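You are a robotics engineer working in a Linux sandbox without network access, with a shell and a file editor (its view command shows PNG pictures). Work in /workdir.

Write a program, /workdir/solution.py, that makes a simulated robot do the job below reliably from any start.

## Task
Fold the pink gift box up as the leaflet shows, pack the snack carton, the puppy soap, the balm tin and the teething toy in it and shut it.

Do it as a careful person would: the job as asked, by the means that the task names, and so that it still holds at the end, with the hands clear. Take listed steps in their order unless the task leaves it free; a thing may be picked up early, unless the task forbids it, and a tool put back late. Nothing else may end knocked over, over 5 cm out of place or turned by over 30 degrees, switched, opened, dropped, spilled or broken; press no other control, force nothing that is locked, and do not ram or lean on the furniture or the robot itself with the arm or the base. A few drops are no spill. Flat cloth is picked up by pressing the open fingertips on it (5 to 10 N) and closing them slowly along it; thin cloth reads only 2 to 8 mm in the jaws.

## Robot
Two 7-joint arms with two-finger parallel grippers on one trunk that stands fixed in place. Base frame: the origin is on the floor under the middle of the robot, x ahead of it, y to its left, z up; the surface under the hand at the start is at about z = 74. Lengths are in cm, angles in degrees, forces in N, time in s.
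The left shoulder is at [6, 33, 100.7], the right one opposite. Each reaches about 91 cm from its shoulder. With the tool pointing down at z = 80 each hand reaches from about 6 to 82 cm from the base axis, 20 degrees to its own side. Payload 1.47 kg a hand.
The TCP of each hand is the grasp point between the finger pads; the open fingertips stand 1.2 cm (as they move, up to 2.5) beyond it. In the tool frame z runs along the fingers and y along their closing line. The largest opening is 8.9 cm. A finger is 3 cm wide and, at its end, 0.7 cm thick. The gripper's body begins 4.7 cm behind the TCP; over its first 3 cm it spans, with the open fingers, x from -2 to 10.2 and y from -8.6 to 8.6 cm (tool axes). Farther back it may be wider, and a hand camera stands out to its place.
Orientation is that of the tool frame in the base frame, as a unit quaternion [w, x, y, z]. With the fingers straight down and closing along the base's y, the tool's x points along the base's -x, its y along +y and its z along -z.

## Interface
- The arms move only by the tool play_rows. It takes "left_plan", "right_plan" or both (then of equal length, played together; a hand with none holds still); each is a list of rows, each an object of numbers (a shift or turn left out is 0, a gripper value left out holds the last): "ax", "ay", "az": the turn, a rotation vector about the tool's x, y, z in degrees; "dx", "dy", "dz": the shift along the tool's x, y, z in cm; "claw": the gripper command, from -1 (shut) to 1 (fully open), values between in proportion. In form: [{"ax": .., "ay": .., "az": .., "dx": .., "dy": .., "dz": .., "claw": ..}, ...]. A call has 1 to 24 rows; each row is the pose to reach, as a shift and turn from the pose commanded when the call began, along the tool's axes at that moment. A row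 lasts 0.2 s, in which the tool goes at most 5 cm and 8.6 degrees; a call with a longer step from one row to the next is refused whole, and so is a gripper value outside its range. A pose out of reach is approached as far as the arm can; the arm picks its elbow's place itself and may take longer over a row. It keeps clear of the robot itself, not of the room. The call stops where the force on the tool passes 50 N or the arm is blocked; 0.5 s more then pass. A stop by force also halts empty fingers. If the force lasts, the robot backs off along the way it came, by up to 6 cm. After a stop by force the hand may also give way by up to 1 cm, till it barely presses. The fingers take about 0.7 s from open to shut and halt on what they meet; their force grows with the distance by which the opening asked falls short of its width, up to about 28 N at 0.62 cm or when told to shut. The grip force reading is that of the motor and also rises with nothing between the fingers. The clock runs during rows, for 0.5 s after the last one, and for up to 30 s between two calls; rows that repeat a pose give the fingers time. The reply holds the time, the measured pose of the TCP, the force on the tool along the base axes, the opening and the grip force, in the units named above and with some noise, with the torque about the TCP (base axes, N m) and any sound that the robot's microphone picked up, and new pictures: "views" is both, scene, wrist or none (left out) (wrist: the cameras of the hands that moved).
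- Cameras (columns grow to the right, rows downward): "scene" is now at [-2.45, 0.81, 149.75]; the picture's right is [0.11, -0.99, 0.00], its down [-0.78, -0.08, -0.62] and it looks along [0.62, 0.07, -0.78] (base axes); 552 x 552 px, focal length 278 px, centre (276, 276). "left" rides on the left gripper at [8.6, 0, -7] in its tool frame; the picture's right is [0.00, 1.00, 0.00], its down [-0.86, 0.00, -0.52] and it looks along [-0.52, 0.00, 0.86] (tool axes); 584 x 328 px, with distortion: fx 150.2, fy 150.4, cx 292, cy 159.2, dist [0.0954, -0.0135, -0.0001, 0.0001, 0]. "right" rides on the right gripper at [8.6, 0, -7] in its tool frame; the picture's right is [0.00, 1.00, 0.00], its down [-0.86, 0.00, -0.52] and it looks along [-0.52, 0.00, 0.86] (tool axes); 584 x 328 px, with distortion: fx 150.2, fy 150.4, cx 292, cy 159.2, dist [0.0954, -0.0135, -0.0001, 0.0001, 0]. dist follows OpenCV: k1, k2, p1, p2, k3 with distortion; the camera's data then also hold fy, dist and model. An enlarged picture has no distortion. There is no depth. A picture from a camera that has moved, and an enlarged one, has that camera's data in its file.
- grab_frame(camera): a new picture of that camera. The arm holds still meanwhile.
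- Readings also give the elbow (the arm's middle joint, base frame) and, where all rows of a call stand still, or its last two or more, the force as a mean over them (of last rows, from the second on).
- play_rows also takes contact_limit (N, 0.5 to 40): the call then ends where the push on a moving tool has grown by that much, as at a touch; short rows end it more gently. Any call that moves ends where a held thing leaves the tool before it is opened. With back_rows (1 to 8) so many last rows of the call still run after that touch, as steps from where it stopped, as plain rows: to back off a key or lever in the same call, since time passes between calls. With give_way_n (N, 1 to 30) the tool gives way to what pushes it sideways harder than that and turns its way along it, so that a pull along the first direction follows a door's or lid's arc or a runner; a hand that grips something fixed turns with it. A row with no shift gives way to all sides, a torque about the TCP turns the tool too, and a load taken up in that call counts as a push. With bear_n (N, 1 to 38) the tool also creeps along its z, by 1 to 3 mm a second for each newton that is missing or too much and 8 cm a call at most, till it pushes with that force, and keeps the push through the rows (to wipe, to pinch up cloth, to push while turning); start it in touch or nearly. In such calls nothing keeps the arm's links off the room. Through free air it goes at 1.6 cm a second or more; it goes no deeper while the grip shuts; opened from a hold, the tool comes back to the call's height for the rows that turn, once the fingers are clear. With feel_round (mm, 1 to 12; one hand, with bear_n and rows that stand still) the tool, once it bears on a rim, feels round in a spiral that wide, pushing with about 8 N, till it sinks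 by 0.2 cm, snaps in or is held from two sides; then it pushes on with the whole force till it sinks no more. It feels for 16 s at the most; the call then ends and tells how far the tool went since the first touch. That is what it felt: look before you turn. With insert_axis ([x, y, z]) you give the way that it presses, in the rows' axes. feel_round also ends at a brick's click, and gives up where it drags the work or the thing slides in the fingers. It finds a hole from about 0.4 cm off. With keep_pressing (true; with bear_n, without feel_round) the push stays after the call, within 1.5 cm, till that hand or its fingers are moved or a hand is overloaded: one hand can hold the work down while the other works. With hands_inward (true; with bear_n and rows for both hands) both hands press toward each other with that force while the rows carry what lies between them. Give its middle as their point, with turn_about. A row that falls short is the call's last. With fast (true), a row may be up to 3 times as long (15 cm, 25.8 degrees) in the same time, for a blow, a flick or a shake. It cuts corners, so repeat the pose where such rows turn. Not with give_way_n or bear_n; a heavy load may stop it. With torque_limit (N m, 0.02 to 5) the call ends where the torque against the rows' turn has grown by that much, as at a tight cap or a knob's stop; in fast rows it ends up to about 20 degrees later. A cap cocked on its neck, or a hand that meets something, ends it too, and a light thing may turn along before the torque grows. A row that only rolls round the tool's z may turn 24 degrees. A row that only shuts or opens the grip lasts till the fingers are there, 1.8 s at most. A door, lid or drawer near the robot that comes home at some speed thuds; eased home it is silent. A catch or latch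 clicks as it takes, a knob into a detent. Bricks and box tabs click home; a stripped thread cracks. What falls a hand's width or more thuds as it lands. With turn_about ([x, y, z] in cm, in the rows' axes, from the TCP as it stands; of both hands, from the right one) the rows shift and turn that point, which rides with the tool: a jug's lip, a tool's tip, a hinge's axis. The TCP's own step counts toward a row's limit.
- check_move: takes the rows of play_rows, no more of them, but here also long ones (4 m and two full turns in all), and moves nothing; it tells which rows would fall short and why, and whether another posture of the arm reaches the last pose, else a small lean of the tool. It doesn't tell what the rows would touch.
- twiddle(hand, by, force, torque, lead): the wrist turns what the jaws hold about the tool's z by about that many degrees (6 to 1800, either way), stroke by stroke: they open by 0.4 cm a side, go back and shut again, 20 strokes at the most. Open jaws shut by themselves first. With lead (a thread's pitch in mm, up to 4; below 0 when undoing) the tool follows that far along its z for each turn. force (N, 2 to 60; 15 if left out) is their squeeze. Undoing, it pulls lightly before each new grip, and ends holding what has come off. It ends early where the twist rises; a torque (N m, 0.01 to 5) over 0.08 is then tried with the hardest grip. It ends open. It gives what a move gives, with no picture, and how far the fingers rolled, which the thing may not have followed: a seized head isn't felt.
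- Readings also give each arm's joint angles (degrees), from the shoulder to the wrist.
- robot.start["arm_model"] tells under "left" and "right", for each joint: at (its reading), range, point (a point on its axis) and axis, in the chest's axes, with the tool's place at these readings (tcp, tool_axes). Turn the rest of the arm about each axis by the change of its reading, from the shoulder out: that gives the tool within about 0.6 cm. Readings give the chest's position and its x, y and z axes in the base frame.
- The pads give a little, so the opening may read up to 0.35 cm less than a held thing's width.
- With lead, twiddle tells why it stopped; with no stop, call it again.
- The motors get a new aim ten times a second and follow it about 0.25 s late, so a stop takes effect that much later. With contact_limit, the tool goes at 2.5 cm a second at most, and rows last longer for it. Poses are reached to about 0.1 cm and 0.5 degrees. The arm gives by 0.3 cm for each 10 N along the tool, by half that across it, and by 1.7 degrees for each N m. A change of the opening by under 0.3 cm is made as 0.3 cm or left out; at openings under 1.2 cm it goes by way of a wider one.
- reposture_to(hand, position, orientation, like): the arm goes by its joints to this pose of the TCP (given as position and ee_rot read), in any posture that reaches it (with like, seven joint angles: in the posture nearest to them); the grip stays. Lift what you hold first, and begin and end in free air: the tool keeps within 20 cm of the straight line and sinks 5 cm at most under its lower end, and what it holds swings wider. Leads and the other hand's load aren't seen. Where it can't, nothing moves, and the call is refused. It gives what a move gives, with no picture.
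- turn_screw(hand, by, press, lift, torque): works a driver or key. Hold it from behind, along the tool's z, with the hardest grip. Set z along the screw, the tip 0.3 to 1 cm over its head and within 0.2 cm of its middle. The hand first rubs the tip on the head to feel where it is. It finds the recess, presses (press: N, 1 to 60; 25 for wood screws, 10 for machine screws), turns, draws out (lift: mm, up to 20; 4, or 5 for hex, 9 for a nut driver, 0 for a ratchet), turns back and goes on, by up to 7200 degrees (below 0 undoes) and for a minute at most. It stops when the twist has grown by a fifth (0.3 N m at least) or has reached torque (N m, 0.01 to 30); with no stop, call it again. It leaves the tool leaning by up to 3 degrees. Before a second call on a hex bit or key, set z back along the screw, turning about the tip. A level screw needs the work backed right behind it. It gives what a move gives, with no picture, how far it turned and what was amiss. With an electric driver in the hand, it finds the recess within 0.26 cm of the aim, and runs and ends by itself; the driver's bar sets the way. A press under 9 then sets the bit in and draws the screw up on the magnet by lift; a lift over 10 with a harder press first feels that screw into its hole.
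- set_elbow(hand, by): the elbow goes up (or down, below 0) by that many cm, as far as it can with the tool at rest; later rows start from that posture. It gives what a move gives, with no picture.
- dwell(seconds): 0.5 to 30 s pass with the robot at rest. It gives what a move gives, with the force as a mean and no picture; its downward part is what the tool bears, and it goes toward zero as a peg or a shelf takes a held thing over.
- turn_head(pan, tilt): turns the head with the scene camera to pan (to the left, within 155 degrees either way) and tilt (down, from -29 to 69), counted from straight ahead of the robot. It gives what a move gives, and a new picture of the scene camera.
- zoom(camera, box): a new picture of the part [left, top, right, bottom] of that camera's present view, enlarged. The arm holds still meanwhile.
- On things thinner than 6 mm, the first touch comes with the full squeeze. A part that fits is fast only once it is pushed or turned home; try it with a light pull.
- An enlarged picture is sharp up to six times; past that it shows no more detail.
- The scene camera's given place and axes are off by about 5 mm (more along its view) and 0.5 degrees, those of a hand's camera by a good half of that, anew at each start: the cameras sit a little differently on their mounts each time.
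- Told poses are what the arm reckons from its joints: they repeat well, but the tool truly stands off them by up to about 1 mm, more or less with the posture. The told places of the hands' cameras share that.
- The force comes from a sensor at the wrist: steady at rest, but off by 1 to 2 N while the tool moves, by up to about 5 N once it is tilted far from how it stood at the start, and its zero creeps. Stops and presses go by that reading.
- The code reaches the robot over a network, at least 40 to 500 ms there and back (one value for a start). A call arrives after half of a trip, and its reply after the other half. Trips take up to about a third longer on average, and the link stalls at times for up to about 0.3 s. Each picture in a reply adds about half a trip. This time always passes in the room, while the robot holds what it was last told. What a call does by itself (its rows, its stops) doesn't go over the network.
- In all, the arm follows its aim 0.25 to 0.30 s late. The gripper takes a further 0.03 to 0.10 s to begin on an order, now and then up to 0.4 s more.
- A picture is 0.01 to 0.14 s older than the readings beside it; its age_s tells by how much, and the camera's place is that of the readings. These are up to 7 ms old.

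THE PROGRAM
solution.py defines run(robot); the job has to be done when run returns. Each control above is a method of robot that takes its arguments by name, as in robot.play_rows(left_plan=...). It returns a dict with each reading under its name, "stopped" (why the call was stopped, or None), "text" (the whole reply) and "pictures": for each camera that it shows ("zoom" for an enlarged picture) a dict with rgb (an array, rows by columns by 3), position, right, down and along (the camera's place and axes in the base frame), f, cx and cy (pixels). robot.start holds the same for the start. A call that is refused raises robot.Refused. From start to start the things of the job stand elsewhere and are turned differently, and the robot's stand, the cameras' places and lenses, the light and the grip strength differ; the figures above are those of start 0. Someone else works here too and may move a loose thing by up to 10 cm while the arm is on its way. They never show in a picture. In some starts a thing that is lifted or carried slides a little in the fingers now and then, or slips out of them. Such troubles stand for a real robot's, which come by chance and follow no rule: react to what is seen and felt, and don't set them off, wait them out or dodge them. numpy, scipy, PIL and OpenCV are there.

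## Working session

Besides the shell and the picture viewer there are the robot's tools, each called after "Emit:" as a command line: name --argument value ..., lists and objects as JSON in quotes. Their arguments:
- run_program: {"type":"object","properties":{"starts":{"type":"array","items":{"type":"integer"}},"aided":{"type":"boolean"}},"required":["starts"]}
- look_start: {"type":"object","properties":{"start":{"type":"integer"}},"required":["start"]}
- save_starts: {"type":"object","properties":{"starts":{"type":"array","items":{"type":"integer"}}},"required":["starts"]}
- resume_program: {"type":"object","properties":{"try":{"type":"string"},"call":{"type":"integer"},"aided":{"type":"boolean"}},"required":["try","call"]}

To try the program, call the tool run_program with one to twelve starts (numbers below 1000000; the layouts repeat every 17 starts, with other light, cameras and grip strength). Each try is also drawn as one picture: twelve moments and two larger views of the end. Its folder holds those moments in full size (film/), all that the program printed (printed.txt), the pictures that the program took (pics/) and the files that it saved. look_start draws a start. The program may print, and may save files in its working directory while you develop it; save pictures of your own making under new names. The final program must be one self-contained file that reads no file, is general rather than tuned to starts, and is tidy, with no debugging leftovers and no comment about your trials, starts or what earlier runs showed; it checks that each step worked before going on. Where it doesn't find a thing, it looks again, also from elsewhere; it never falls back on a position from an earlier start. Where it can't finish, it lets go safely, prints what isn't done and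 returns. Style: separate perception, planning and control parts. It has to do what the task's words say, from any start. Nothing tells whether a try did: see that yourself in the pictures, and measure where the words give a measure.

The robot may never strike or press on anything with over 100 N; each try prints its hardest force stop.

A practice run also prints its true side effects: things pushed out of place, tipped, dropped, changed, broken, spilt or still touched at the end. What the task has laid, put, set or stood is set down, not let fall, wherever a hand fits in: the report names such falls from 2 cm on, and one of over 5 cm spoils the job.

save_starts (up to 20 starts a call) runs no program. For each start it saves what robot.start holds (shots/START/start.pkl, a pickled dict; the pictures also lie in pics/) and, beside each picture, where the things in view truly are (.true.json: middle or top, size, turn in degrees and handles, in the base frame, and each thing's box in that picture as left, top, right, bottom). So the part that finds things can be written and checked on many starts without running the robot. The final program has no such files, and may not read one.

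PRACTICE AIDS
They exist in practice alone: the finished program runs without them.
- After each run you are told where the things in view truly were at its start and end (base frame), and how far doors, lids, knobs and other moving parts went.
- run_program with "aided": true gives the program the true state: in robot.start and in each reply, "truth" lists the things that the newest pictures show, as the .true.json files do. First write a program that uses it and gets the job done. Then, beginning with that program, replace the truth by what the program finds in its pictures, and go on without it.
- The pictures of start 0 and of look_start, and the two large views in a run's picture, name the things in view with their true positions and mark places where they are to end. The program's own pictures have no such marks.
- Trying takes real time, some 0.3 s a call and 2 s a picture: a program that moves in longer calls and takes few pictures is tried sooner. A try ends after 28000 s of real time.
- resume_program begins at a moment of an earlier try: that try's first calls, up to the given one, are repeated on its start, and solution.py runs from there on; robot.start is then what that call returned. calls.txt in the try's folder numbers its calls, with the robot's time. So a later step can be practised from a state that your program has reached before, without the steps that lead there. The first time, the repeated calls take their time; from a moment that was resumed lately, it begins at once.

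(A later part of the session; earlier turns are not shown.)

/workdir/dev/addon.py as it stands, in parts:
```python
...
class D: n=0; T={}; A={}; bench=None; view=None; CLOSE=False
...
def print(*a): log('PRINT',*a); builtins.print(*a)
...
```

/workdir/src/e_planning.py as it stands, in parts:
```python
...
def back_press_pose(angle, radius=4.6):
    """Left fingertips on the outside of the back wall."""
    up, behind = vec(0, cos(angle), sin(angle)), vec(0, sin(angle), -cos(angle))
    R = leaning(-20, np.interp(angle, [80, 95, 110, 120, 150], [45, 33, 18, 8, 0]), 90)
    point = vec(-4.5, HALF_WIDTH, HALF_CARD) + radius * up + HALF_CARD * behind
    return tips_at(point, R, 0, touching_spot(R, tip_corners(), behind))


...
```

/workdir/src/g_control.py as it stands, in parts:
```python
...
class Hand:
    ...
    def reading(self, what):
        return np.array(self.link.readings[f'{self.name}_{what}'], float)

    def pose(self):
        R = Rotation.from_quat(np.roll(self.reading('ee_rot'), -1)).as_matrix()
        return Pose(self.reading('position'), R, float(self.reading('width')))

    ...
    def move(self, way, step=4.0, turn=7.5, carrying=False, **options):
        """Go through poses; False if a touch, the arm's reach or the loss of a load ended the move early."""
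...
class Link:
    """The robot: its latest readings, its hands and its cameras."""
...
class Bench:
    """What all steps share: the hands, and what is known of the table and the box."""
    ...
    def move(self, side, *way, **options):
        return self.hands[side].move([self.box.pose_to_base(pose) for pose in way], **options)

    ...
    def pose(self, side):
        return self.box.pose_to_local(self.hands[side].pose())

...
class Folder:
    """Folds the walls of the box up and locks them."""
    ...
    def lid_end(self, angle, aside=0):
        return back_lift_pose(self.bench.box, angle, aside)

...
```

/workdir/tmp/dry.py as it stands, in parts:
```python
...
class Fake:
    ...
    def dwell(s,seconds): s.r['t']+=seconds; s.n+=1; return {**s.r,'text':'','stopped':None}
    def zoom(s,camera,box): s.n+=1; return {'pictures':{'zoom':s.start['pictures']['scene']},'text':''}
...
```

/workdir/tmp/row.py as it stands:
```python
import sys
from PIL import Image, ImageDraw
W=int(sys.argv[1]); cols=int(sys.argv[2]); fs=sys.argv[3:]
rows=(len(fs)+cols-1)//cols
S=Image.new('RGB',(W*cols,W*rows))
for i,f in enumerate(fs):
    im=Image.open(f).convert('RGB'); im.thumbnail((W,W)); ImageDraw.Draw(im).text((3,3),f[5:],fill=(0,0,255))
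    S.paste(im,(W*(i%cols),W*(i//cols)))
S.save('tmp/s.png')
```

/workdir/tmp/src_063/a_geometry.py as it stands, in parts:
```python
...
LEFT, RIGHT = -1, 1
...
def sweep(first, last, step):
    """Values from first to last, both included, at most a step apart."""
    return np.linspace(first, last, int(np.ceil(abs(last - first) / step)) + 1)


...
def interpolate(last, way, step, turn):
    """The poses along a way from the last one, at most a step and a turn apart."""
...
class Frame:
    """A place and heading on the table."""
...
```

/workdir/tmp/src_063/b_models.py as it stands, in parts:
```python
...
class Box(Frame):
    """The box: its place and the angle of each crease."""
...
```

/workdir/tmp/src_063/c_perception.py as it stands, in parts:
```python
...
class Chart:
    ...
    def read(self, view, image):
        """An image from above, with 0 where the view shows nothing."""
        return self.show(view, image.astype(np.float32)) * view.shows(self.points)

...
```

```bash
cd /workdir; cat > solution.py <<'E'
def run(robot):
    def rep(r):
        T={t['name'][14:]:t for t in r.get('truth') or []}
        print(r['t'],r['left_position'],r['left_ft_force'],*[T.get(n,{}).get('now') for n in ('back wall','left back ear','lid')],T.get('',{}).get('centre'))
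    rep(robot.start)
    for _ in range(9): rep(robot.dwell(seconds=1))
E
```

```text
(no output)
```

Emit:
resume_program --try "064_start5002" --call 58 --aided true

```text
start 5002: the program ran to its end; ended at 131 s after 9 calls; force stops 0; side effects: gift box back is still touched; gift box lid is still touched; gift box right inner is still touched; picture: runs/066_start5002/film.png
truly, at the start (base frame, cm): pink gift box middle [55.9, 20.7, 74.1], turned -109.0 degrees; snack carton middle [70.8, -14.6, 75.8], turned 117.0 degrees; pink gift box inside top [56.2, 20.5, 74.3], turned -109.0 degrees; puppy soap middle [66.5, -21.1, 75.7], turned 124.0 degrees; balm tin middle [78.7, -14.7, 75.7], turned 120.0 degrees; teething toy middle [82.5, -8.3, 75.7], turned 125.0 degrees; pink gift box right front ear middle [44.1, 12.9, 74.1], turned to -0.0 degrees (shut 90.0, open 0.0); pink gift box front wall middle [47.6, 23.5, 74.1], turned to 0.0 degrees (shut 90.0, open 0.0); pink gift box right outer wall middle [52.1, 9.5, 74.1], turned to -0.0 degrees (shut 90.0, open 0.0); pink gift box right wall top middle [51.0, 6.5, 74.1], turned to 0.0 degrees (shut 90.0, open 0.0); pink gift box right inner wall middle [50.0, 3.4, 74.1], turned to 0.0 degrees (shut 90.0, open 0.0); pink gift box left front ear middle [51.2, 34.0, 74.1], turned to -0.0 degrees (shut 90.0, open 0.0); pink gift box right back ear middle [60.5, 7.4, 74.1], turned to 0.0 degrees (shut 90.0, open 0.0); pink gift box back wall middle [64.2, 17.8, 74.1], turned to -0.0 degrees (shut 90.0, open 0.0); pink gift box left outer wall middle [59.6, 31.8, 74.1], turned to -0.0 degrees (shut 90.0, open 0.0); pink gift box left wall top middle [60.7, 34.8, 74.1], turned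 to 0.0 degrees (shut 90.0, open 0.0)
truly, at the end (base frame, cm): pink gift box middle [44.5, 17.1, 74.2], turned -99.0 degrees; snack carton middle [70.8, -14.6, 75.8], turned 117.0 degrees; pink gift box inside top [44.9, 17.0, 74.3], turned -99.0 degrees; puppy soap middle [66.5, -21.1, 75.7], turned 124.0 degrees; balm tin middle [78.7, -14.7, 75.7], turned 120.0 degrees; teething toy middle [82.5, -8.3, 75.7], turned 125.0 degrees; pink gift box right inner wall middle [41.8, -0.9, 74.1], turned to 0.4 degrees (shut 90.0, open 0.0); pink gift box right wall top middle [42.3, 2.3, 74.1], turned to -0.4 degrees (shut 90.0, open 0.0); pink gift box left back ear middle [50.0, 25.7, 77.4], turned to -70.6 degrees (shut 90.0, open 0.0); pink gift box right outer wall middle [42.8, 5.5, 74.2], turned to 0.0 degrees (shut 90.0, open 0.0); pink gift box back wall middle [47.6, 16.6, 75.2], turned to 159.9 degrees (shut 90.0, open 0.0); pink gift box left lid wing middle [40.6, 27.6, 76.1], turned to -0.0 degrees (shut 90.0, open 0.0); pink gift box lid middle [39.3, 17.9, 76.1], turned to 20.2 degrees (shut 90.0, open 0.0); pink gift box left outer wall middle [46.3, 28.7, 74.2], turned to 0.1 degrees (shut 90.0, open 0.0); pink gift box right back ear middle [47.2, 7.2, 77.4], turned to -70.6 degrees (shut 90.0, open 0.0); pink gift box right lid wing middle [37.7, 8.2, 76.1], turned to 0.0 degrees (shut 90.0, open 0.0)
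truly, parts that move: pink gift box right front ear turns from 90 (shut) to 0 (open) degrees: -0 at the start, -0 to -0 on the way, 0 at the end; pink gift box front wall turns from 90 (shut) to 0 (open) degrees: 0 at the start, -0.1 to 0 on the way, -0.1 at the end; pink gift box right outer wall turns from 90 (shut) to 0 (open) degrees: -0 at the start, -0 to 2.1 on the way, 0 at the end; pink gift box right wall top turns from 90 (shut) to 0 (open) degrees: 0 at the start, -0.4 to 3.2 on the way, -0.4 at the end; pink gift box right inner wall turns from 90 (shut) to 0 (open) degrees: 0 at the start, 0 to 2.3 on the way, 0.4 at the end; pink gift box left front ear turns from 90 (shut) to 0 (open) degrees: -0 at the start, -0 to -0 on the way, 0 at the end; pink gift box right back ear turns from 90 (shut) to 0 (open) degrees: 0 at the start, -70.6 to 0 on the way, -70.6 at the end; pink gift box back wall turns from 90 (shut) to 0 (open) degrees: -0 at the start, -0.8 to 159.9 on the way, 159.9 at the end
115.0 [45.7, 22.31, 79.52] [6.2, -0.8, 19.3] 149.7 -28.4 31.1 [82.5, -8.3, 75.7]
116.8 [45.54, 22.33, 79.26] [5.6, -0.3, 14.4] 152.8 -42.2 28.0 [82.5, -8.3, 75.7]
118.5 [45.33, 22.33, 78.89] [4.8, 1.0, 8.2] 157.3 -59.2 22.8 [82.5, -8.3, 75.7]
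120.3 [45.16, 22.34, 78.71] [3.3, 0.9, 5.9] 159.5 -68.6 20.5 [82.5, -8.3, 75.7]
122.1 [45.15, 22.34, 78.7] [3.2, 1.0, 5.8] 159.7 -69.4 20.4 [82.5, -8.3, 75.7]
123.9 [45.14, 22.34, 78.69] [3.2, 0.9, 5.7] 159.8 -69.9 20.3 [82.5, -8.3, 75.7]
125.7 [45.13, 22.34, 78.68] [3.2, 0.8, 5.6] 159.8 -70.2 20.3 [82.5, -8.3, 75.7]
127.5 [45.13, 22.34, 78.68] [3.1, 0.8, 5.6] 159.9 -70.4 20.2 [82.5, -8.3, 75.7]
129.3 [45.13, 22.34, 78.68] [3.2, 0.9, 5.7] 159.9 -70.5 20.2 [82.5, -8.3, 75.7]
131.1 [45.12, 22.34, 78.68] [3.1, 1.0, 5.6] 159.9 -70.6 20.2 [82.5, -8.3, 75.7]
```

```bash
cd /workdir; cat dev/x2.py | head -40; python3 - <<'E'
import json
for r,n in (('064_start5002','070'),('064_start5002','081')):
    print(open(f'runs/{r}/pics/{n}_zoom.json').read()[:400].replace('\n',''))
E
grep -E "_sbw|hold" runs/065_start5002/detail.txt | head -14 | cut -c1-150
```

```text
@guarded
def run(robot):
    b=resume(robot); b.work=Frame(**b.box.place()); Packer(b).run(); Closer(b).run()
{"position": [-2.27, 0.7, 150.09], "right": [0.088, -0.9961, 0.0], "down": [-0.7503, -0.0663, -0.6577], "along": [0.6552, 0.0579, -0.7532], "f": 971.2, "cx": 431.6, "cy": 174.3, "age_s": 0.027}
{"position": [-2.27, 0.7, 150.09], "right": [0.088, -0.9961, 0.0], "down": [-0.7503, -0.0663, -0.6577], "along": [0.6552, 0.0578, -0.7532], "f": 971.2, "cx": 431.6, "cy": 149.4, "age_s": 0.029}
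50 _sbw.hold.press.hover.travel R F0,1,0 w5.01 |18,10,21,138,45,21,88
# 51 _sbw.hold.press.hover 0.2 -0.5 -0.8 e(-0.09 0.07 0.2) 0.99 flap=-4/1
52 _sbw.hold.press.ease R F-0,0,0 w5.01 box(41.5,17.6,74.2 y-91 t0) |17,20,21,134,47,16,83
53 _sbw.hold.press R F-4,-3,29 w5.31 |18,20,21,133,46,17,84
# 54 _sbw.hold.press 0.3 -0.5 -0.9 e(-0.09 0.14 0.1) 0.99 flap=-4/1 Rbe=5/0
55 _sbw L F0,-0,0 w0.00 lid=8 back=124 |0,-25,-6,153,37,61,-27
56 _sbw L F1,0,3 w0.00 back=127 lid=1 |2,10,4,135,29,42,-17
57 _sbw L F4,-2,18 w0.00 back=142 Lbe=-10 Rbe=-10 |2,6,6,143,37,32,-24
# 57 _sbw left SHORT 1.3 cm 1 deg [  2.   7.   6. 143.  38.  32. -24.]
58 _sbw dwell back=146 Lbe=-20 Rbe=-20
59 _sbw dwell back=148 Lbe=-27 Rbe=-27
60 _sbw dwell Lbe=-28 Rbe=-28
61 _sbw dwell Lbe=-31 Rbe=-31
62 _sbw dwell back=150 Lbe=-34 Rbe=-34
```

```bash
cd /workdir; cat > solution.py <<'E'
def run(robot):
    def rep(r):
        T={t['name']:t for t in r.get('truth') or []}
        print(r.get('left_position'),r.get('left_ft_force'),r.get('right_ft_force'),*[T.get('pink gift box '+n,{}).get('now') for n in ('back wall','lid','tuck flap')],T['pink gift box']['centre'],T['pink gift box']['yaw'])
    rep(robot.start); print([l for l in robot.start['text'].split('\n') if not l.startswith(('left_','right_','chest','head','t:'))])
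    robot.zoom(camera='scene',box=[130,170,330,370]); robot.grab_frame(camera='right'); robot.grab_frame(camera='left')
E
```

```text
(no output)
```

Emit:
resume_program --try "064_start5002" --call 56 --aided true

```text
start 5002: the program ran to its end; ended at 110 s after 3 calls; force stops 0; side effects: gift box flap is still touched; gift box right inner is still touched; picture: runs/067_start5002/film.png
truly, at the start (base frame, cm): pink gift box middle [55.9, 20.7, 74.1], turned -109.0 degrees; snack carton middle [70.8, -14.6, 75.8], turned 117.0 degrees; pink gift box inside top [56.2, 20.5, 74.3], turned -109.0 degrees; puppy soap middle [66.5, -21.1, 75.7], turned 124.0 degrees; balm tin middle [78.7, -14.7, 75.7], turned 120.0 degrees; teething toy middle [82.5, -8.3, 75.7], turned 125.0 degrees; pink gift box right front ear middle [44.1, 12.9, 74.1], turned to -0.0 degrees (shut 90.0, open 0.0); pink gift box front wall middle [47.6, 23.5, 74.1], turned to 0.0 degrees (shut 90.0, open 0.0); pink gift box right outer wall middle [52.1, 9.5, 74.1], turned to -0.0 degrees (shut 90.0, open 0.0); pink gift box right wall top middle [51.0, 6.5, 74.1], turned to 0.0 degrees (shut 90.0, open 0.0); pink gift box right inner wall middle [50.0, 3.4, 74.1], turned to 0.0 degrees (shut 90.0, open 0.0); pink gift box left front ear middle [51.2, 34.0, 74.1], turned to -0.0 degrees (shut 90.0, open 0.0); pink gift box right back ear middle [60.5, 7.4, 74.1], turned to 0.0 degrees (shut 90.0, open 0.0); pink gift box back wall middle [64.2, 17.8, 74.1], turned to -0.0 degrees (shut 90.0, open 0.0); pink gift box left outer wall middle [59.6, 31.8, 74.1], turned to -0.0 degrees (shut 90.0, open 0.0); pink gift box left wall top middle [60.7, 34.8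, 74.1], turned to 0.0 degrees (shut 90.0, open 0.0)
truly, at the end (base frame, cm): pink gift box middle [41.7, 17.6, 75.9], turned -91.0 degrees; snack carton middle [70.8, -14.6, 75.8], turned 117.0 degrees; pink gift box inside top [42.1, 17.5, 76.0], turned -91.0 degrees; puppy soap middle [66.5, -21.1, 75.7], turned 124.0 degrees; balm tin middle [78.7, -14.7, 75.7], turned 120.0 degrees; teething toy middle [82.5, -8.3, 75.7], turned 125.0 degrees; pink gift box right inner wall middle [41.3, -0.5, 74.1], turned to 2.2 degrees (shut 90.0, open 0.0); pink gift box right wall top middle [41.4, 2.7, 74.2], turned to 3.2 degrees (shut 90.0, open 0.0); pink gift box right outer wall middle [41.5, 5.9, 74.4], turned to 2.2 degrees (shut 90.0, open 0.0); pink gift box right back ear middle [45.8, 6.2, 76.7], turned to -2.7 degrees (shut 90.0, open 0.0); pink gift box left lid wing middle [40.0, 26.2, 85.7], turned to 0.0 degrees (shut 90.0, open 0.0); pink gift box tuck flap middle [33.8, 15.9, 89.9], turned to 1.4 degrees (shut 90.0, open 0.0); pink gift box right lid wing middle [39.5, 6.7, 83.1], turned to 0.0 degrees (shut 90.0, open 0.0); pink gift box lid middle [39.9, 16.5, 84.3], turned to 8.4 degrees (shut 90.0, open 0.0); pink gift box right front ear middle [32.8, 6.8, 74.4], turned to 0.0 degrees (shut 90.0, open 0.0); pink gift box left front ear middle [33.3, 28.8, 77.3], turned to 0.0 degrees (shut 90.0, open 0.0)
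truly, parts that move: pink gift box right front ear turns from 90 (shut) to 0 (open) degrees: -0 at the start, -0 to -0 on the way, 0 at the end; pink gift box front wall turns from 90 (shut) to 0 (open) degrees: 0 at the start, -0.1 to 0 on the way, -0.1 at the end; pink gift box right outer wall turns from 90 (shut) to 0 (open) degrees: -0 at the start, -0 to 2.2 on the way, 2.2 at the end; pink gift box right wall top turns from 90 (shut) to 0 (open) degrees: 0 at the start, -0.1 to 3.2 on the way, 3.2 at the end; pink gift box right inner wall turns from 90 (shut) to 0 (open) degrees: 0 at the start, 0 to 2.3 on the way, 2.2 at the end; pink gift box left front ear turns from 90 (shut) to 0 (open) degrees: -0 at the start, -0 to -0 on the way, 0 at the end; pink gift box right back ear turns from 90 (shut) to 0 (open) degrees: 0 at the start, -2.7 to 0 on the way, -2.7 at the end; pink gift box back wall turns from 90 (shut) to 0 (open) degrees: -0 at the start, -0.8 to 30.8 on the way, 30.3 at the end
[36.49, 24.72, 91.87] [0.5, 1.4, 0.9] [-3.3, -2.7, 31.1] None 8.5 1.4 [41.7, 17.6, 75.9] -91.0
["left joints allow a turn about the tool's z of: [230.0, -210.0]"]
```

```bash
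cd /workdir; ls runs/067_start5002/pics; python3 tmp/row.py 540 3 $(ls runs/067_start5002/pics/*.png | tail -3)
```

```text
074_zoom.json
074_zoom.png
075_right.json
075_right.png
076_left.json
076_left.png
```

View /workdir/tmp/s.png

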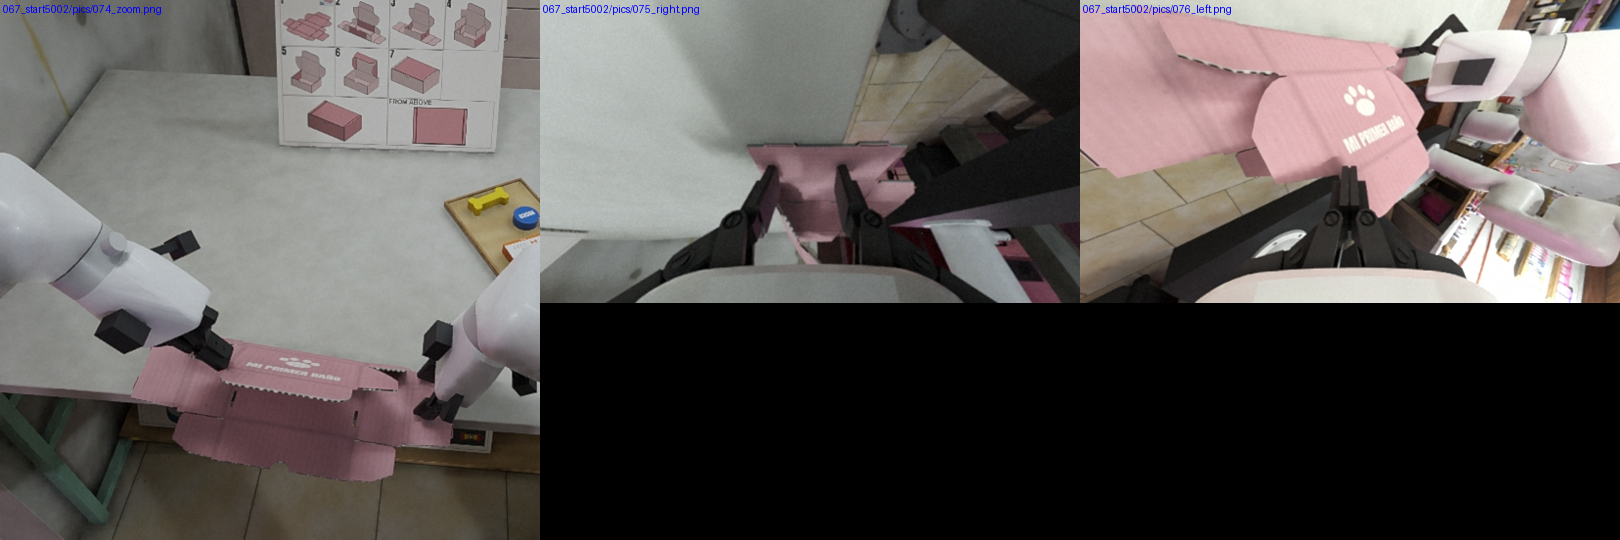

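Emit:
resume_program --try "064_start5002" --call 57 --aided true

```text
start 5002: the program ran to its end; ended at 113 s after 3 calls; force stops 0; side effects: gift box lid is still touched; gift box right inner is still touched; picture: runs/068_start5002/film.png
truly, at the start (base frame, cm): pink gift box middle [55.9, 20.7, 74.1], turned -109.0 degrees; snack carton middle [70.8, -14.6, 75.8], turned 117.0 degrees; pink gift box inside top [56.2, 20.5, 74.3], turned -109.0 degrees; puppy soap middle [66.5, -21.1, 75.7], turned 124.0 degrees; balm tin middle [78.7, -14.7, 75.7], turned 120.0 degrees; teething toy middle [82.5, -8.3, 75.7], turned 125.0 degrees; pink gift box right front ear middle [44.1, 12.9, 74.1], turned to -0.0 degrees (shut 90.0, open 0.0); pink gift box front wall middle [47.6, 23.5, 74.1], turned to 0.0 degrees (shut 90.0, open 0.0); pink gift box right outer wall middle [52.1, 9.5, 74.1], turned to -0.0 degrees (shut 90.0, open 0.0); pink gift box right wall top middle [51.0, 6.5, 74.1], turned to 0.0 degrees (shut 90.0, open 0.0); pink gift box right inner wall middle [50.0, 3.4, 74.1], turned to 0.0 degrees (shut 90.0, open 0.0); pink gift box left front ear middle [51.2, 34.0, 74.1], turned to -0.0 degrees (shut 90.0, open 0.0); pink gift box right back ear middle [60.5, 7.4, 74.1], turned to 0.0 degrees (shut 90.0, open 0.0); pink gift box back wall middle [64.2, 17.8, 74.1], turned to -0.0 degrees (shut 90.0, open 0.0); pink gift box left outer wall middle [59.6, 31.8, 74.1], turned to -0.0 degrees (shut 90.0, open 0.0); pink gift box left wall top middle [60.7, 34.8, 74.1], turned to 0.0 degrees (shut 90.0, open 0.0)
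truly, at the end (base frame, cm): pink gift box middle [44.6, 17.1, 74.1], turned -99.0 degrees; snack carton middle [70.8, -14.6, 75.8], turned 117.0 degrees; pink gift box inside top [45.0, 17.0, 74.3], turned -99.0 degrees; puppy soap middle [66.5, -21.1, 75.7], turned 124.0 degrees; balm tin middle [78.7, -14.7, 75.7], turned 120.0 degrees; teething toy middle [82.5, -8.3, 75.7], turned 125.0 degrees; pink gift box right inner wall middle [41.8, -0.9, 74.1], turned to 0.4 degrees (shut 90.0, open 0.0); pink gift box right wall top middle [42.3, 2.3, 74.1], turned to -0.4 degrees (shut 90.0, open 0.0); pink gift box right outer wall middle [42.8, 5.5, 74.2], turned to 0.0 degrees (shut 90.0, open 0.0); pink gift box left lid wing middle [41.9, 27.5, 79.5], turned to -0.0 degrees (shut 90.0, open 0.0); pink gift box right back ear middle [46.9, 5.6, 76.4], turned to -15.1 degrees (shut 90.0, open 0.0); pink gift box back wall middle [48.1, 16.5, 75.9], turned to 143.3 degrees (shut 90.0, open 0.0); pink gift box left back ear middle [50.4, 27.3, 76.3], turned to -14.3 degrees (shut 90.0, open 0.0); pink gift box lid middle [40.5, 17.7, 79.4], turned to 18.5 degrees (shut 90.0, open 0.0); pink gift box left outer wall middle [46.5, 28.7, 74.2], turned to 0.0 degrees (shut 90.0, open 0.0); pink gift box right lid wing middle [38.8, 8.0, 79.5], turned to 0.0 degrees (shut 90.0, open 0.0)
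truly, parts that move: pink gift box right front ear turns from 90 (shut) to 0 (open) degrees: -0 at the start, -0 to -0 on the way, 0 at the end; pink gift box front wall turns from 90 (shut) to 0 (open) degrees: 0 at the start, 0 to 0 on the way, 0 at the end; pink gift box right outer wall turns from 90 (shut) to 0 (open) degrees: -0 at the start, -0 to 2.1 on the way, 0 at the end; pink gift box right wall top turns from 90 (shut) to 0 (open) degrees: 0 at the start, -0.4 to 3.2 on the way, -0.4 at the end; pink gift box right inner wall turns from 90 (shut) to 0 (open) degrees: 0 at the start, 0 to 2.3 on the way, 0.4 at the end; pink gift box left front ear turns from 90 (shut) to 0 (open) degrees: -0 at the start, -0 to -0 on the way, 0 at the end; pink gift box right back ear turns from 90 (shut) to 0 (open) degrees: 0 at the start, -15.1 to 0 on the way, -15.1 at the end; pink gift box back wall turns from 90 (shut) to 0 (open) degrees: -0 at the start, -0 to 143.3 on the way, 143.3 at the end
[46.67, 22.17, 80.6] [-2.5, 0.1, 9.9] [-2.7, -3.2, 28.6] 141.3 22.3 None [44.6, 17.1, 74.1] -99.0
["left joints allow a turn about the tool's z of: [160.0, -200.0]"]
```

```bash
cd /workdir; python3 tmp/row.py 540 3 $(ls runs/068_start5002/pics/*.png | tail -3); for d in runs/05[69]* runs/06[12]*; do echo -n "${d#runs/0}: " | sed 's/_start/\//'; grep -E '^[0-9]+ set_back_wall ' $d/detail.txt | head -3 | while read l; do echo -n "[$(echo $l | grep -oE 'box\([^)]*\)|R[oti]=[-0-9]+' | tr '\n' ' ')]"; done; echo; done | grep box
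```

```text
56/35: [][][box(52.2,17.8,74.1 y-92 t0) ]
56/36: [][][box(41.6,20.4,74.1 y-91 t0) ]
56/40: [][][box(41.8,17.6,74.1 y-91 t0) ]
56/42: [][][box(41.7,17.9,74.1 y-93 t0) ]
56/43: [][][box(41.6,17.4,74.1 y-92 t0) ]
56/44: [][][box(42.0,16.6,74.1 y-92 t0) ]
56/49: [][][box(42.0,17.6,74.1 y-91 t0) ]
59/38: [][][box(41.5,17.3,74.1 y-92 t0) ]
59/47: [][][box(47.1,17.8,74.1 y-91 t0) ]
59/50: [][][box(42.0,24.9,74.1 y-91 t0) ]
59/52: [][][box(51.4,18.0,74.1 y-92 t0) ]
61/58: [][][box(41.5,17.6,74.1 y-92 t0) ]
61/68: [][][box(47.0,17.8,74.1 y-93 t0) ]
61/69: [][][box(51.6,18.1,74.1 y-92 t0) ]
61/73: [][][box(41.5,17.8,74.1 y-93 t0) ]
61/74: [box(42.0,17.8,75.4 y-91 t6) Rt=2 Ro=2 ][box(42.4,17.8,74.2 y-92 t0) Rt=-0 Ro=0 ][box(42.3,17.8,74.1 y-92 t0) ]
61/76: [][][box(41.7,18.4,74.1 y-90 t0) ]
62/50: [][][box(42.2,25.0,74.1 y-91 t0) ]
62/67: [][][box(42.0,24.8,74.1 y-92 t0) ]
62/74: [][][box(41.7,17.9,74.1 y-91 t0) ]
```

View /workdir/tmp/s.png

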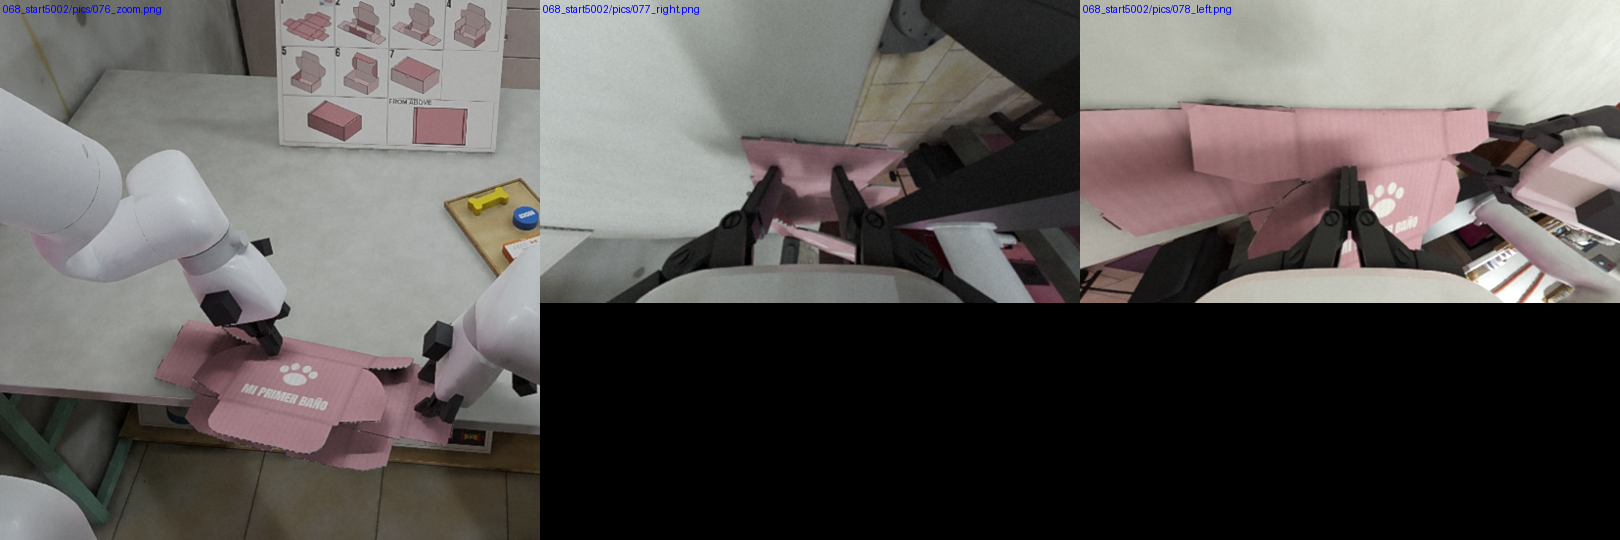

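```bash
cd /workdir; for s in 205 210; do grep -m1 -B4 dwell runs/063_start$s/calls.txt | tr '\n' ';'; echo; done; grep -E "start_back_wall|set_back_wall" runs/061_start74/detail.txt | tail -22 | cut -c1-130;  grep -E "start_back_wall|set_back_wall" runs/062_start74/detail.txt | tail -22 | head -16| cut -c1-130
```

```text
79 151.4 s zoom;80 156.9 s play_rows;81 160.3 s play_rows;82 163.4 s play_rows;83 179.2 s dwell;
70 136.5 s zoom;71 142.3 s play_rows;72 145.9 s play_rows;73 149.0 s play_rows;74 164.9 s dwell;
53 start_back_wall R F1,0,0 w0.00 |37,20,20,125,3,23,83
54 start_back_wall.travel R F2,0,-0 w0.00 box(42.1,17.9,74.4 y-91 t8) |37,29,14,112,24,21,118
55 start_back_wall R F2,0,1 w0.00 box(42.1,17.9,74.3 y-91 t5) back=2 lid=2 |36,34,16,112,25,16,115
56 start_back_wall R F-4,-7,27 w0.00 box(42.2,18.0,74.1 y-91 t0) back=7 lid=5 |36,35,16,112,26,15,114
# 57 start_back_wall -0.0 0.2 -1.4 e(-0.04 0.05 -0.2) 0.92 back=9/7
58 start_back_wall L F1,-0,-1 w0.00 back=31 lid=1 |-38,58,35,83,40,71,-36
59 start_back_wall R F1,-0,-0 w0.00 box(42.1,17.8,74.2 y-91 t0) |37,33,15,112,25,17,115
# 59 start_back_wall right SHORT 2.0 cm 1 deg [ 38.  33.  15. 112.  26.  18. 116.]
# 60 start_back_wall 0.1 0.0 -1.4 e(-0.05 0.07 -0.2) 0.93 back=32/30 flap=-4/1
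61 set_back_wall.hold.hover.travel R F2,0,-0 w4.99 box(42.0,17.8,74.1 y-91 t0) |17,12,21,136,44,21,89
# 62 set_back_wall.hold.hover 0.2 0.0 -1.5 e(0.01 0.05 -0.3) 1.00 flap=-4/1
63 set_back_wall.hold R F2,0,-0 w4.99 |17,20,22,133,46,16,84
64 set_back_wall.hold R F-2,-2,28 w5.28 |17,21,21,132,45,16,84
# 65 set_back_wall.hold 0.2 0.0 -1.5 e(0.01 0.04 -0.3) 1.00 flap=-4/1
66 set_back_wall L F1,2,0 w0.00 box(42.0,17.8,75.4 y-91 t6) Rt=2 Ro=2 Rbe=-3 lid=8 |-46,-28,35,150,52,75,-41
67 set_back_wall L F2,-0,3 w0.00 box(42.4,17.8,74.2 y-92 t0) Rt=-0 back=132 Ro=0 Rbe=-0 lid=1 |-49,18,55,135,9,38,-3
68 set_back_wall L F5,-1,25 w0.00 box(42.3,17.8,74.1 y-92 t0) back=145 Lbe=-15 Rbe=-15 |-53,15,60,143,15,27,-9
# 68 set_back_wall left SHORT 1.3 cm 1 deg [-54.  15.  61. 143.  15.  28.  -9.]
69 set_back_wall dwell Lbe=-61 back=157 Rbe=-61
70 set_back_wall L F0,-0,0 w0.00 Rbe=-33 back=128 |-51,-25,53,143,44,68,-26
71 set_back_wall L F0,0,-1 w0.00 Lbe=-33 |-50,20,43,114,41,66,-31
# 72 set_back_wall 0.1 0.3 -2.0 e(-0.04 0.06 0.2) 0.99 back=96/128
48 start_back_wall R F1,0,0 w0.00 |37,20,20,125,2,22,83
49 start_back_wall.travel R F1,0,-0 w0.00 box(41.7,18.0,74.4 y-91 t8) |37,29,14,112,23,21,118
50 start_back_wall R F2,0,1 w0.00 box(41.8,17.9,74.3 y-91 t6) lid=2 |36,34,16,112,25,16,115
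51 start_back_wall R F-5,-8,29 w0.00 box(41.9,18.0,74.1 y-91 t0) back=7 lid=6 |36,35,16,112,25,15,114
# 52 start_back_wall -0.0 -0.1 -1.3 e(-0.07 0.03 -0.1) 0.92 back=9/7
53 start_back_wall L F1,0,-1 w0.00 back=31 lid=1 |-9,52,-6,81,69,90,-47
54 start_back_wall R F2,0,-1 w0.00 box(41.8,17.9,74.2 y-91 t0) |37,33,16,112,25,17,115
# 54 start_back_wall right SHORT 2.0 cm 1 deg [ 37.  33.  16. 113.  26.  17. 115.]
# 55 start_back_wall 0.1 -0.1 -1.4 e(-0.03 0.03 -0.2) 0.94 back=32/30 flap=-4/1
56 set_back_wall.hold.press.hover.travel R F2,0,-0 w4.96 |18,10,22,138,45,20,90
# 57 set_back_wall.hold.press.hover 0.1 -0.2 -1.6 e(-0.07 -0.02 0.6) 1.00 flap=-4/1
58 set_back_wall.hold.press.ease R F2,0,0 w4.96 box(41.7,17.8,74.1 y-92 t0) |17,20,21,133,46,16,85
59 set_back_wall.hold.press R F-2,-1,28 w5.28 box(41.8,17.9,74.2 y-92 t0) |17,21,22,133,46,16,84
# 60 set_back_wall.hold.press 0.1 -0.2 -1.7 e(-0.06 -0.03 0.5) 1.00 flap=-4/1
61 set_back_wall L F1,0,-0 w0.00 lid=8 back=124 |3,-24,-9,153,36,60,-27
62 set_back_wall L F1,-1,2 w0.00 back=128 lid=1 |5,10,1,134,30,43,-18
```

```bash
cd /workdir; cat > dev/x7.py <<'E'

def setup(robot,box):
    link=Link(robot); b=Bench(link); b.box=Box(dict(zip(('x','y','yaw'),box))); b.work=Frame(*box)
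    for t in robot.start.get('truth') or []: D.T[t['name']]=t
    b.hands[LEFT].aim=b.hands[LEFT].aim._replace(w=0)
    return b,Folder(b)
def rep(b,*tag):
    g=lambda n:D.T.get('pink gift box '+n,{}).get('now'); t=D.T['pink gift box']
    builtins.print(*tag,'F',b.hands[LEFT].reading('ft_force'),g('back wall'),g('lid'),g('tuck flap'),t['centre'],t['yaw'])
E
cat > dev/x8.py <<'E'
def run(robot):
    b,f=setup(robot,(41.7,17.6,-91)); builtins.print(b.pose(LEFT).p-f.lid_end(130).p)
    rows=interpolate(b.pose(LEFT),[back_press_pose(128, r) for r in (17,12,8,4.6)],1.5,7.5)
    for r in rows: b.move(LEFT,r._replace(w=0)); rep(b,r.p)
E
./mk x1 x7 x8
```

```text
2020 solution.py
```

Emit:
resume_program --try "064_start5002" --call 56 --aided true

```text
start 5002: the program crashed; ended at 109 s after 0 calls; force stops 0; side effects: gift box flap is still touched; gift box right inner is still touched; picture: runs/069_start5002/film.png
truly, at the start (base frame, cm): pink gift box middle [55.9, 20.7, 74.1], turned -109.0 degrees; snack carton middle [70.8, -14.6, 75.8], turned 117.0 degrees; pink gift box inside top [56.2, 20.5, 74.3], turned -109.0 degrees; puppy soap middle [66.5, -21.1, 75.7], turned 124.0 degrees; balm tin middle [78.7, -14.7, 75.7], turned 120.0 degrees; teething toy middle [82.5, -8.3, 75.7], turned 125.0 degrees; pink gift box right front ear middle [44.1, 12.9, 74.1], turned to -0.0 degrees (shut 90.0, open 0.0); pink gift box front wall middle [47.6, 23.5, 74.1], turned to 0.0 degrees (shut 90.0, open 0.0); pink gift box right outer wall middle [52.1, 9.5, 74.1], turned to -0.0 degrees (shut 90.0, open 0.0); pink gift box right wall top middle [51.0, 6.5, 74.1], turned to 0.0 degrees (shut 90.0, open 0.0); pink gift box right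 inner wall middle [50.0, 3.4, 74.1], turned to 0.0 degrees (shut 90.0, open 0.0); pink gift box left front ear middle [51.2, 34.0, 74.1], turned to -0.0 degrees (shut 90.0, open 0.0); pink gift box right back ear middle [60.5, 7.4, 74.1], turned to 0.0 degrees (shut 90.0, open 0.0); pink gift box back wall middle [64.2, 17.8, 74.1], turned to -0.0 degrees (shut 90.0, open 0.0); pink gift box left outer wall middle [59.6, 31.8, 74.1], turned to -0.0 degrees (shut 90.0, open 0.0); pink gift box left wall top middle [60.7, 34.8, 74.1], turned to 0.0 degrees (shut 90.0, open 0.0)
truly, at the end (base frame, cm): pink gift box middle [41.7, 17.6, 75.9], turned -91.0 degrees; snack carton middle [70.8, -14.6, 75.8], turned 117.0 degrees; pink gift box inside top [42.1, 17.5, 76.0], turned -91.0 degrees; puppy soap middle [66.5, -21.1, 75.7], turned 124.0 degrees; balm tin middle [78.7, -14.7, 75.7], turned 120.0 degrees; teething toy middle [82.5, -8.3, 75.7], turned 125.0 degrees; pink gift box right inner wall middle [41.3, -0.5, 74.1], turned to 2.2 degrees (shut 90.0, open 0.0); pink gift box right wall top middle [41.4, 2.7, 74.2], turned to 3.2 degrees (shut 90.0, open 0.0); pink gift box right outer wall middle [41.5, 5.9, 74.4], turned to 2.2 degrees (shut 90.0, open 0.0); pink gift box right back ear middle [45.8, 6.2, 76.7], turned to -2.6 degrees (shut 90.0, open 0.0); pink gift box tuck flap middle [33.8, 15.9, 89.9], turned to 1.4 degrees (shut 90.0, open 0.0); pink gift box right lid wing middle [39.5, 6.7, 83.1], turned to 0.0 degrees (shut 90.0, open 0.0); pink gift box lid middle [39.8, 16.5, 84.3], turned to 8.5 degrees (shut 90.0, open 0.0); pink gift box right front ear middle [32.8, 6.8, 74.4], turned to 0.0 degrees (shut 90.0, open 0.0); pink gift box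 left front ear middle [33.3, 28.8, 77.4], turned to 0.0 degrees (shut 90.0, open 0.0); pink gift box left outer wall middle [42.0, 29.2, 77.4], turned to -0.1 degrees (shut 90.0, open 0.0)
truly, parts that move: pink gift box right front ear turns from 90 (shut) to 0 (open) degrees: -0 at the start, -0 to -0 on the way, 0 at the end; pink gift box front wall turns from 90 (shut) to 0 (open) degrees: 0 at the start, 0 to 0 on the way, 0 at the end; pink gift box right outer wall turns from 90 (shut) to 0 (open) degrees: -0 at the start, -0 to 2.2 on the way, 2.2 at the end; pink gift box right wall top turns from 90 (shut) to 0 (open) degrees: 0 at the start, 0 to 3.2 on the way, 3.2 at the end; pink gift box right inner wall turns from 90 (shut) to 0 (open) degrees: 0 at the start, 0 to 2.3 on the way, 2.2 at the end; pink gift box left front ear turns from 90 (shut) to 0 (open) degrees: -0 at the start, -0 to -0 on the way, 0 at the end; pink gift box right back ear turns from 90 (shut) to 0 (open) degrees: 0 at the start, -2.6 to 0 on the way, -2.6 at the end; pink gift box back wall turns from 90 (shut) to 0 (open) degrees: -0 at the start, -0 to -0 on the way, -0 at the end
Traceback (most recent call last):
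  File "solution.py", line 2018, in run
    b,f=setup(robot,(41.7,17.6,-91)); builtins.print(b.pose(LEFT).p-f.lid_end(130).p)
        ~~~~~^^^^^^^^^^^^^^^^^^^^^^^
  File "solution.py", line 2010, in setup
    link=Link(robot); b=Bench(link); b.box=Box(dict(zip(('x','y','yaw'),box))); b.work=Frame(*box)
  File "solution.py", line 1201, in __init__
    self.cameras = {name: Camera(name, pictures[name], [0.25] * 6) for name in HAND.values()}
                                       ~~~~~~~~^^^^^^
KeyError: 'left'
```

```bash
cd /workdir; sed -i "s/^    link=Link(robot); b=Bench/    robot.start['pictures']={n:robot.grab_frame(camera=n)['pictures'][n] for n in ('left','right','scene')}\n&/" dev/x7.py; grep -n "chest" dev/x1.py dev/st.py dev/state.py | head -3; cat dev/x1.py | head -20; sed -n 439,483p solution.py | head -20; ./mk x1 x7 x8
```

```text
dev/state.py:4:    s=dict(robot.dwell(seconds=.5)); s['arm_model']={'left': {'at': [71.24, -28.91, -49.84, 121.08, -22.15, 79.29, -150.57], 'range': [[-175.0, 175.0], [-116.0, 118.0], [-175.0, 175.0], [-3.0, 181.0], [-175.0, 175.0], [-95.0, 178.0], [-175.0, 175.0]], 'point': [[6.0, 33.0, 0.0], [6.0, 33.0, 0.0], [1.44, 46.41, 25.65], [6.2, 44.9, 27.28], [38.09, 30.22, 28.01], [38.09, 30.22, 28.01], [44.72, 26.48, 18.32]], 'axis': [[0.0, 0.0, -1.0], [0.9469, 0.3215, 0.0], [0.1555, -0.4578, -0.8754], [0.3955, 0.8408, -0.3695], [-0.8555, 0.4837, 0.1848], [0.4923, 0.8704, 0.001], [-0.0015, -0.0004, 1.0]], 'slides': [False, False, False, False, False, False, False], 'tcp': [44.74, 26.48, 3.34], 'tool_axes': [[-1.0, 0.0011, -0.0015], [0.0011, 1.0, 0.0004], [0.0015, 0.0004, -1.0]]}, 'right': {'at': [86.89, -19.35, -51.72, 112.28, -15.38, 80.28, -140.54], 'range': [[-175.0, 175.0], [-116.0, 118.0], [-175.0, 175.0], [-3.0, 181.0], [-175.0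, 175.0], [-95.0, 178.0], [-175.0, 175.0]], 'point': [[6.0, -33.0, 0.0], [6.0, -33.0, 0.0], [5.47, -42.69, 27.64], [9.75, -39.85, 28.72], [38.1, -19.19, 30.35], [38.1, -19.19, 30.35], [43.99, -14.37, 20.66]], 'axis': [[0.0, 0.0, 1.0], [-0.9985, 0.0543, 0.0], [-0.018, -0.3309, 0.9435], [-0.5785, 0.7731, 0.2601], [0.7615, 0.6261, -0.1677], [-0.6353, 0.7723, -0.0013], [0.0018, -0.0003, -1.0]], 'slides': [False, False, False, False, False, False, False], 'tcp': [44.02, -14.37, 5.68], 'tool_axes': [[-1.0, 0.0003, -0.0018], [0.0003, 1.0, -0.0003], [0.0018, -0.0003, -1.0]]}}; s['chest position']=[0,0,100.7]
run=guarded(run)
class Camera:
    """What is learnt about a camera: how it sits on its mount, and how the grey table looks in it."""

    def __init__(self, name, picture, play):
        self.name, self.play, self.mount, self.grey = name, vec(*play), np.zeros(6), None
        self.f, self.centre = picture['f'], vec(picture['cx'], picture['cy'])
        self.size = vec(*picture['rgb'].shape[1::-1])
        self.radial = picture.get('dist', (0, 0))[:2]

    def balance(self, colours):
        """Take the table's colour from the greyest of these, if there are enough."""
        colours = colours[colours.min(axis=1) > 70]
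        vividness = hue_and_vividness(colours if self.grey is None else colours * (170 / self.grey))[1]
        grey = colours[vividness <= (np.percentile(vividness, 35) if self.grey is None else 0.025)]
        if len(grey) > 200 or self.grey is None:
            self.grey = np.median(grey, axis=0)

    def window(self, points, margin):
        """The part of the picture that holds points given in the camera's axes, and a margin round them."""
        points = np.vstack([points + margin * vec(sign, sign, 0) for sign in (1, -1)])
2021 solution.py
```

Emit:
resume_program --try "064_start5002" --call 56 --aided true

```text
start 5002: the program ran to its end; ended at 123 s after 16 calls; force stops 0; side effects: gift box lid is still touched; gift box right inner is still touched; picture: runs/070_start5002/film.png
truly, at the start (base frame, cm): pink gift box middle [55.9, 20.7, 74.1], turned -109.0 degrees; snack carton middle [70.8, -14.6, 75.8], turned 117.0 degrees; pink gift box inside top [56.2, 20.5, 74.3], turned -109.0 degrees; puppy soap middle [66.5, -21.1, 75.7], turned 124.0 degrees; balm tin middle [78.7, -14.7, 75.7], turned 120.0 degrees; teething toy middle [82.5, -8.3, 75.7], turned 125.0 degrees; pink gift box right front ear middle [44.1, 12.9, 74.1], turned to -0.0 degrees (shut 90.0, open 0.0); pink gift box front wall middle [47.6, 23.5, 74.1], turned to 0.0 degrees (shut 90.0, open 0.0); pink gift box right outer wall middle [52.1, 9.5, 74.1], turned to -0.0 degrees (shut 90.0, open 0.0); pink gift box right wall top middle [51.0, 6.5, 74.1], turned to 0.0 degrees (shut 90.0, open 0.0); pink gift box right inner wall middle [50.0, 3.4, 74.1], turned to 0.0 degrees (shut 90.0, open 0.0); pink gift box left front ear middle [51.2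, 34.0, 74.1], turned to -0.0 degrees (shut 90.0, open 0.0); pink gift box right back ear middle [60.5, 7.4, 74.1], turned to 0.0 degrees (shut 90.0, open 0.0); pink gift box back wall middle [64.2, 17.8, 74.1], turned to -0.0 degrees (shut 90.0, open 0.0); pink gift box left outer wall middle [59.6, 31.8, 74.1], turned to -0.0 degrees (shut 90.0, open 0.0); pink gift box left wall top middle [60.7, 34.8, 74.1], turned to 0.0 degrees (shut 90.0, open 0.0)
truly, at the end (base frame, cm): pink gift box middle [45.1, 16.9, 74.1], turned -100.0 degrees; snack carton middle [70.8, -14.6, 75.8], turned 117.0 degrees; pink gift box inside top [45.4, 16.9, 74.3], turned -100.0 degrees; balm tin middle [78.7, -14.7, 75.7], turned 120.0 degrees; teething toy middle [82.5, -8.3, 75.7], turned 125.0 degrees; pink gift box right inner wall middle [41.9, -1.0, 74.1], turned to 0.4 degrees (shut 90.0, open 0.0); pink gift box right wall top middle [42.4, 2.2, 74.1], turned to -0.4 degrees (shut 90.0, open 0.0); pink gift box right outer wall middle [43.0, 5.4, 74.2], turned to 0.0 degrees (shut 90.0, open 0.0); pink gift box left lid wing middle [42.4, 27.4, 79.2], turned to 0.3 degrees (shut 90.0, open 0.0); pink gift box right back ear middle [47.2, 5.4, 76.4], turned to -16.7 degrees (shut 90.0, open 0.0); pink gift box lid middle [40.8, 17.7, 79.1], turned to 20.2 degrees (shut 90.0, open 0.0); pink gift box back wall middle [48.5, 16.3, 75.9], turned to 143.9 degrees (shut 90.0, open 0.0); pink gift box left back ear middle [51.0, 27.1, 76.4], turned to -15.8 degrees (shut 90.0, open 0.0); pink gift box left outer wall middle [47.1, 28.5, 74.2], turned to 0.2 degrees (shut 90.0, open 0.0); pink gift box right lid wing middle [39.0, 8.0, 79.2], turned to 0.0 degrees (shut 90.0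, open 0.0); pink gift box left wall top middle [47.7, 31.7, 74.2], turned to -0.3 degrees (shut 90.0, open 0.0)
truly, parts that move: pink gift box right front ear turns from 90 (shut) to 0 (open) degrees: -0 at the start, -0 to -0 on the way, 0 at the end; pink gift box front wall turns from 90 (shut) to 0 (open) degrees: 0 at the start, -0.2 to 0 on the way, -0.2 at the end; pink gift box right outer wall turns from 90 (shut) to 0 (open) degrees: -0 at the start, -0 to 14.3 on the way, 0 at the end; pink gift box right wall top turns from 90 (shut) to 0 (open) degrees: 0 at the start, -0.4 to 3.2 on the way, -0.4 at the end; pink gift box right inner wall turns from 90 (shut) to 0 (open) degrees: 0 at the start, 0 to 2.3 on the way, 0.4 at the end; pink gift box left front ear turns from 90 (shut) to 0 (open) degrees: -0 at the start, -0 to -0 on the way, 0 at the end; pink gift box right back ear turns from 90 (shut) to 0 (open) degrees: 0 at the start, -17.4 to 0 on the way, -16.7 at the end; pink gift box back wall turns from 90 (shut) to 0 (open) degrees: -0 at the start, -0 to 143.9 on the way, 143.9 at the end
[-0.14  0.    0.12]
[-6.25 -4.49 17.23] F [-6.7 11.2 10.6] None 7.6 1.3 [41.9, 17.5, 75.7] -92.0
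[-5.47 -3.66 16.6 ] F [-7.2 14.1 12.4] None 8.4 1.3 [43.7, 17.0, 76.3] -97.0
[-4.68 -2.82 15.96] F [-0.1  0.5  0.6] None 6.0 1.2 [45.1, 16.9, 74.2] -100.0
[-4.68 -2.05 14.97] F [ 0.  -0.2  0.7] None 6.2 1.2 [45.1, 16.9, 74.2] -100.0
[-4.68 -1.28 13.99] F [ 0.3 -0.1  0.6] None 6.3 1.2 [45.1, 16.9, 74.2] -100.0
[-4.68 -0.51 13.  ] F [0.3 0.2 0.8] None 6.9 1.2 [45.1, 16.9, 74.2] -100.0
[-4.68  0.26 12.02] F [ 0.1 -0.1  1. ] 135.9 7.8 1.2 [45.1, 16.9, 74.2] -100.0
[-4.68  1.08 10.97] F [0.  0.  1.5] 136.4 8.6 1.2 [45.1, 16.9, 74.2] -100.0
[-4.68  1.9   9.92] F [ 0.1 -0.1  1.9] 137.6 10.0 1.2 [45.1, 16.9, 74.2] -100.0
[-4.68  2.72  8.87] F [ 0.  -0.1  3.2] 139.1 11.7 1.2 [45.1, 16.9, 74.2] -100.0
[-4.68  3.42  7.97] F [-0.4 -0.2  3.8] 140.4 13.1 1.2 [45.1, 16.9, 74.2] -100.0
[-4.68  4.12  7.08] F [-0.9 -0.7  5.6] 142.0 15.1 1.2 [45.1, 16.9, 74.2] -100.0
[-4.68  4.82  6.19] F [-2.1 -0.3  8.4] 143.9 20.2 1.2 [45.1, 16.9, 74.1] -100.0
```

```bash
cd /workdir; cat > dev/x8.py <<'E'
def run(robot):
    b,f=setup(robot,(41.7,17.74,-91))
    def tl(): t=D.T['pink gift box']; return '%.1f'%(t['centre'][2]-74.2)
    out=[]
    for a in sweep(23,103,10): b.move(LEFT,f.lid_end(a-5),f.lid_end(a)); out.append('%d:%s'%(a,tl()))
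    builtins.print(*out)
    b.move(LEFT,*map(f.lid_end,sweep(100,30,10)))
    for aside in (0,0.3,0.6,1.0,-0.5,-1,-1.5,-2):
        b.move(LEFT,f.lid_end(28,aside))
        b.move(LEFT,*[f.lid_end(a,aside) for a in sweep(28,103,5)]); x=tl()
        b.move(LEFT,*[f.lid_end(a,aside) for a in sweep(100,28,10)]); builtins.print(aside,x,tl(),D.T['pink gift box back wall']['now'])
E
./mk x1 x7 x8
```

```text
2028 solution.py
```

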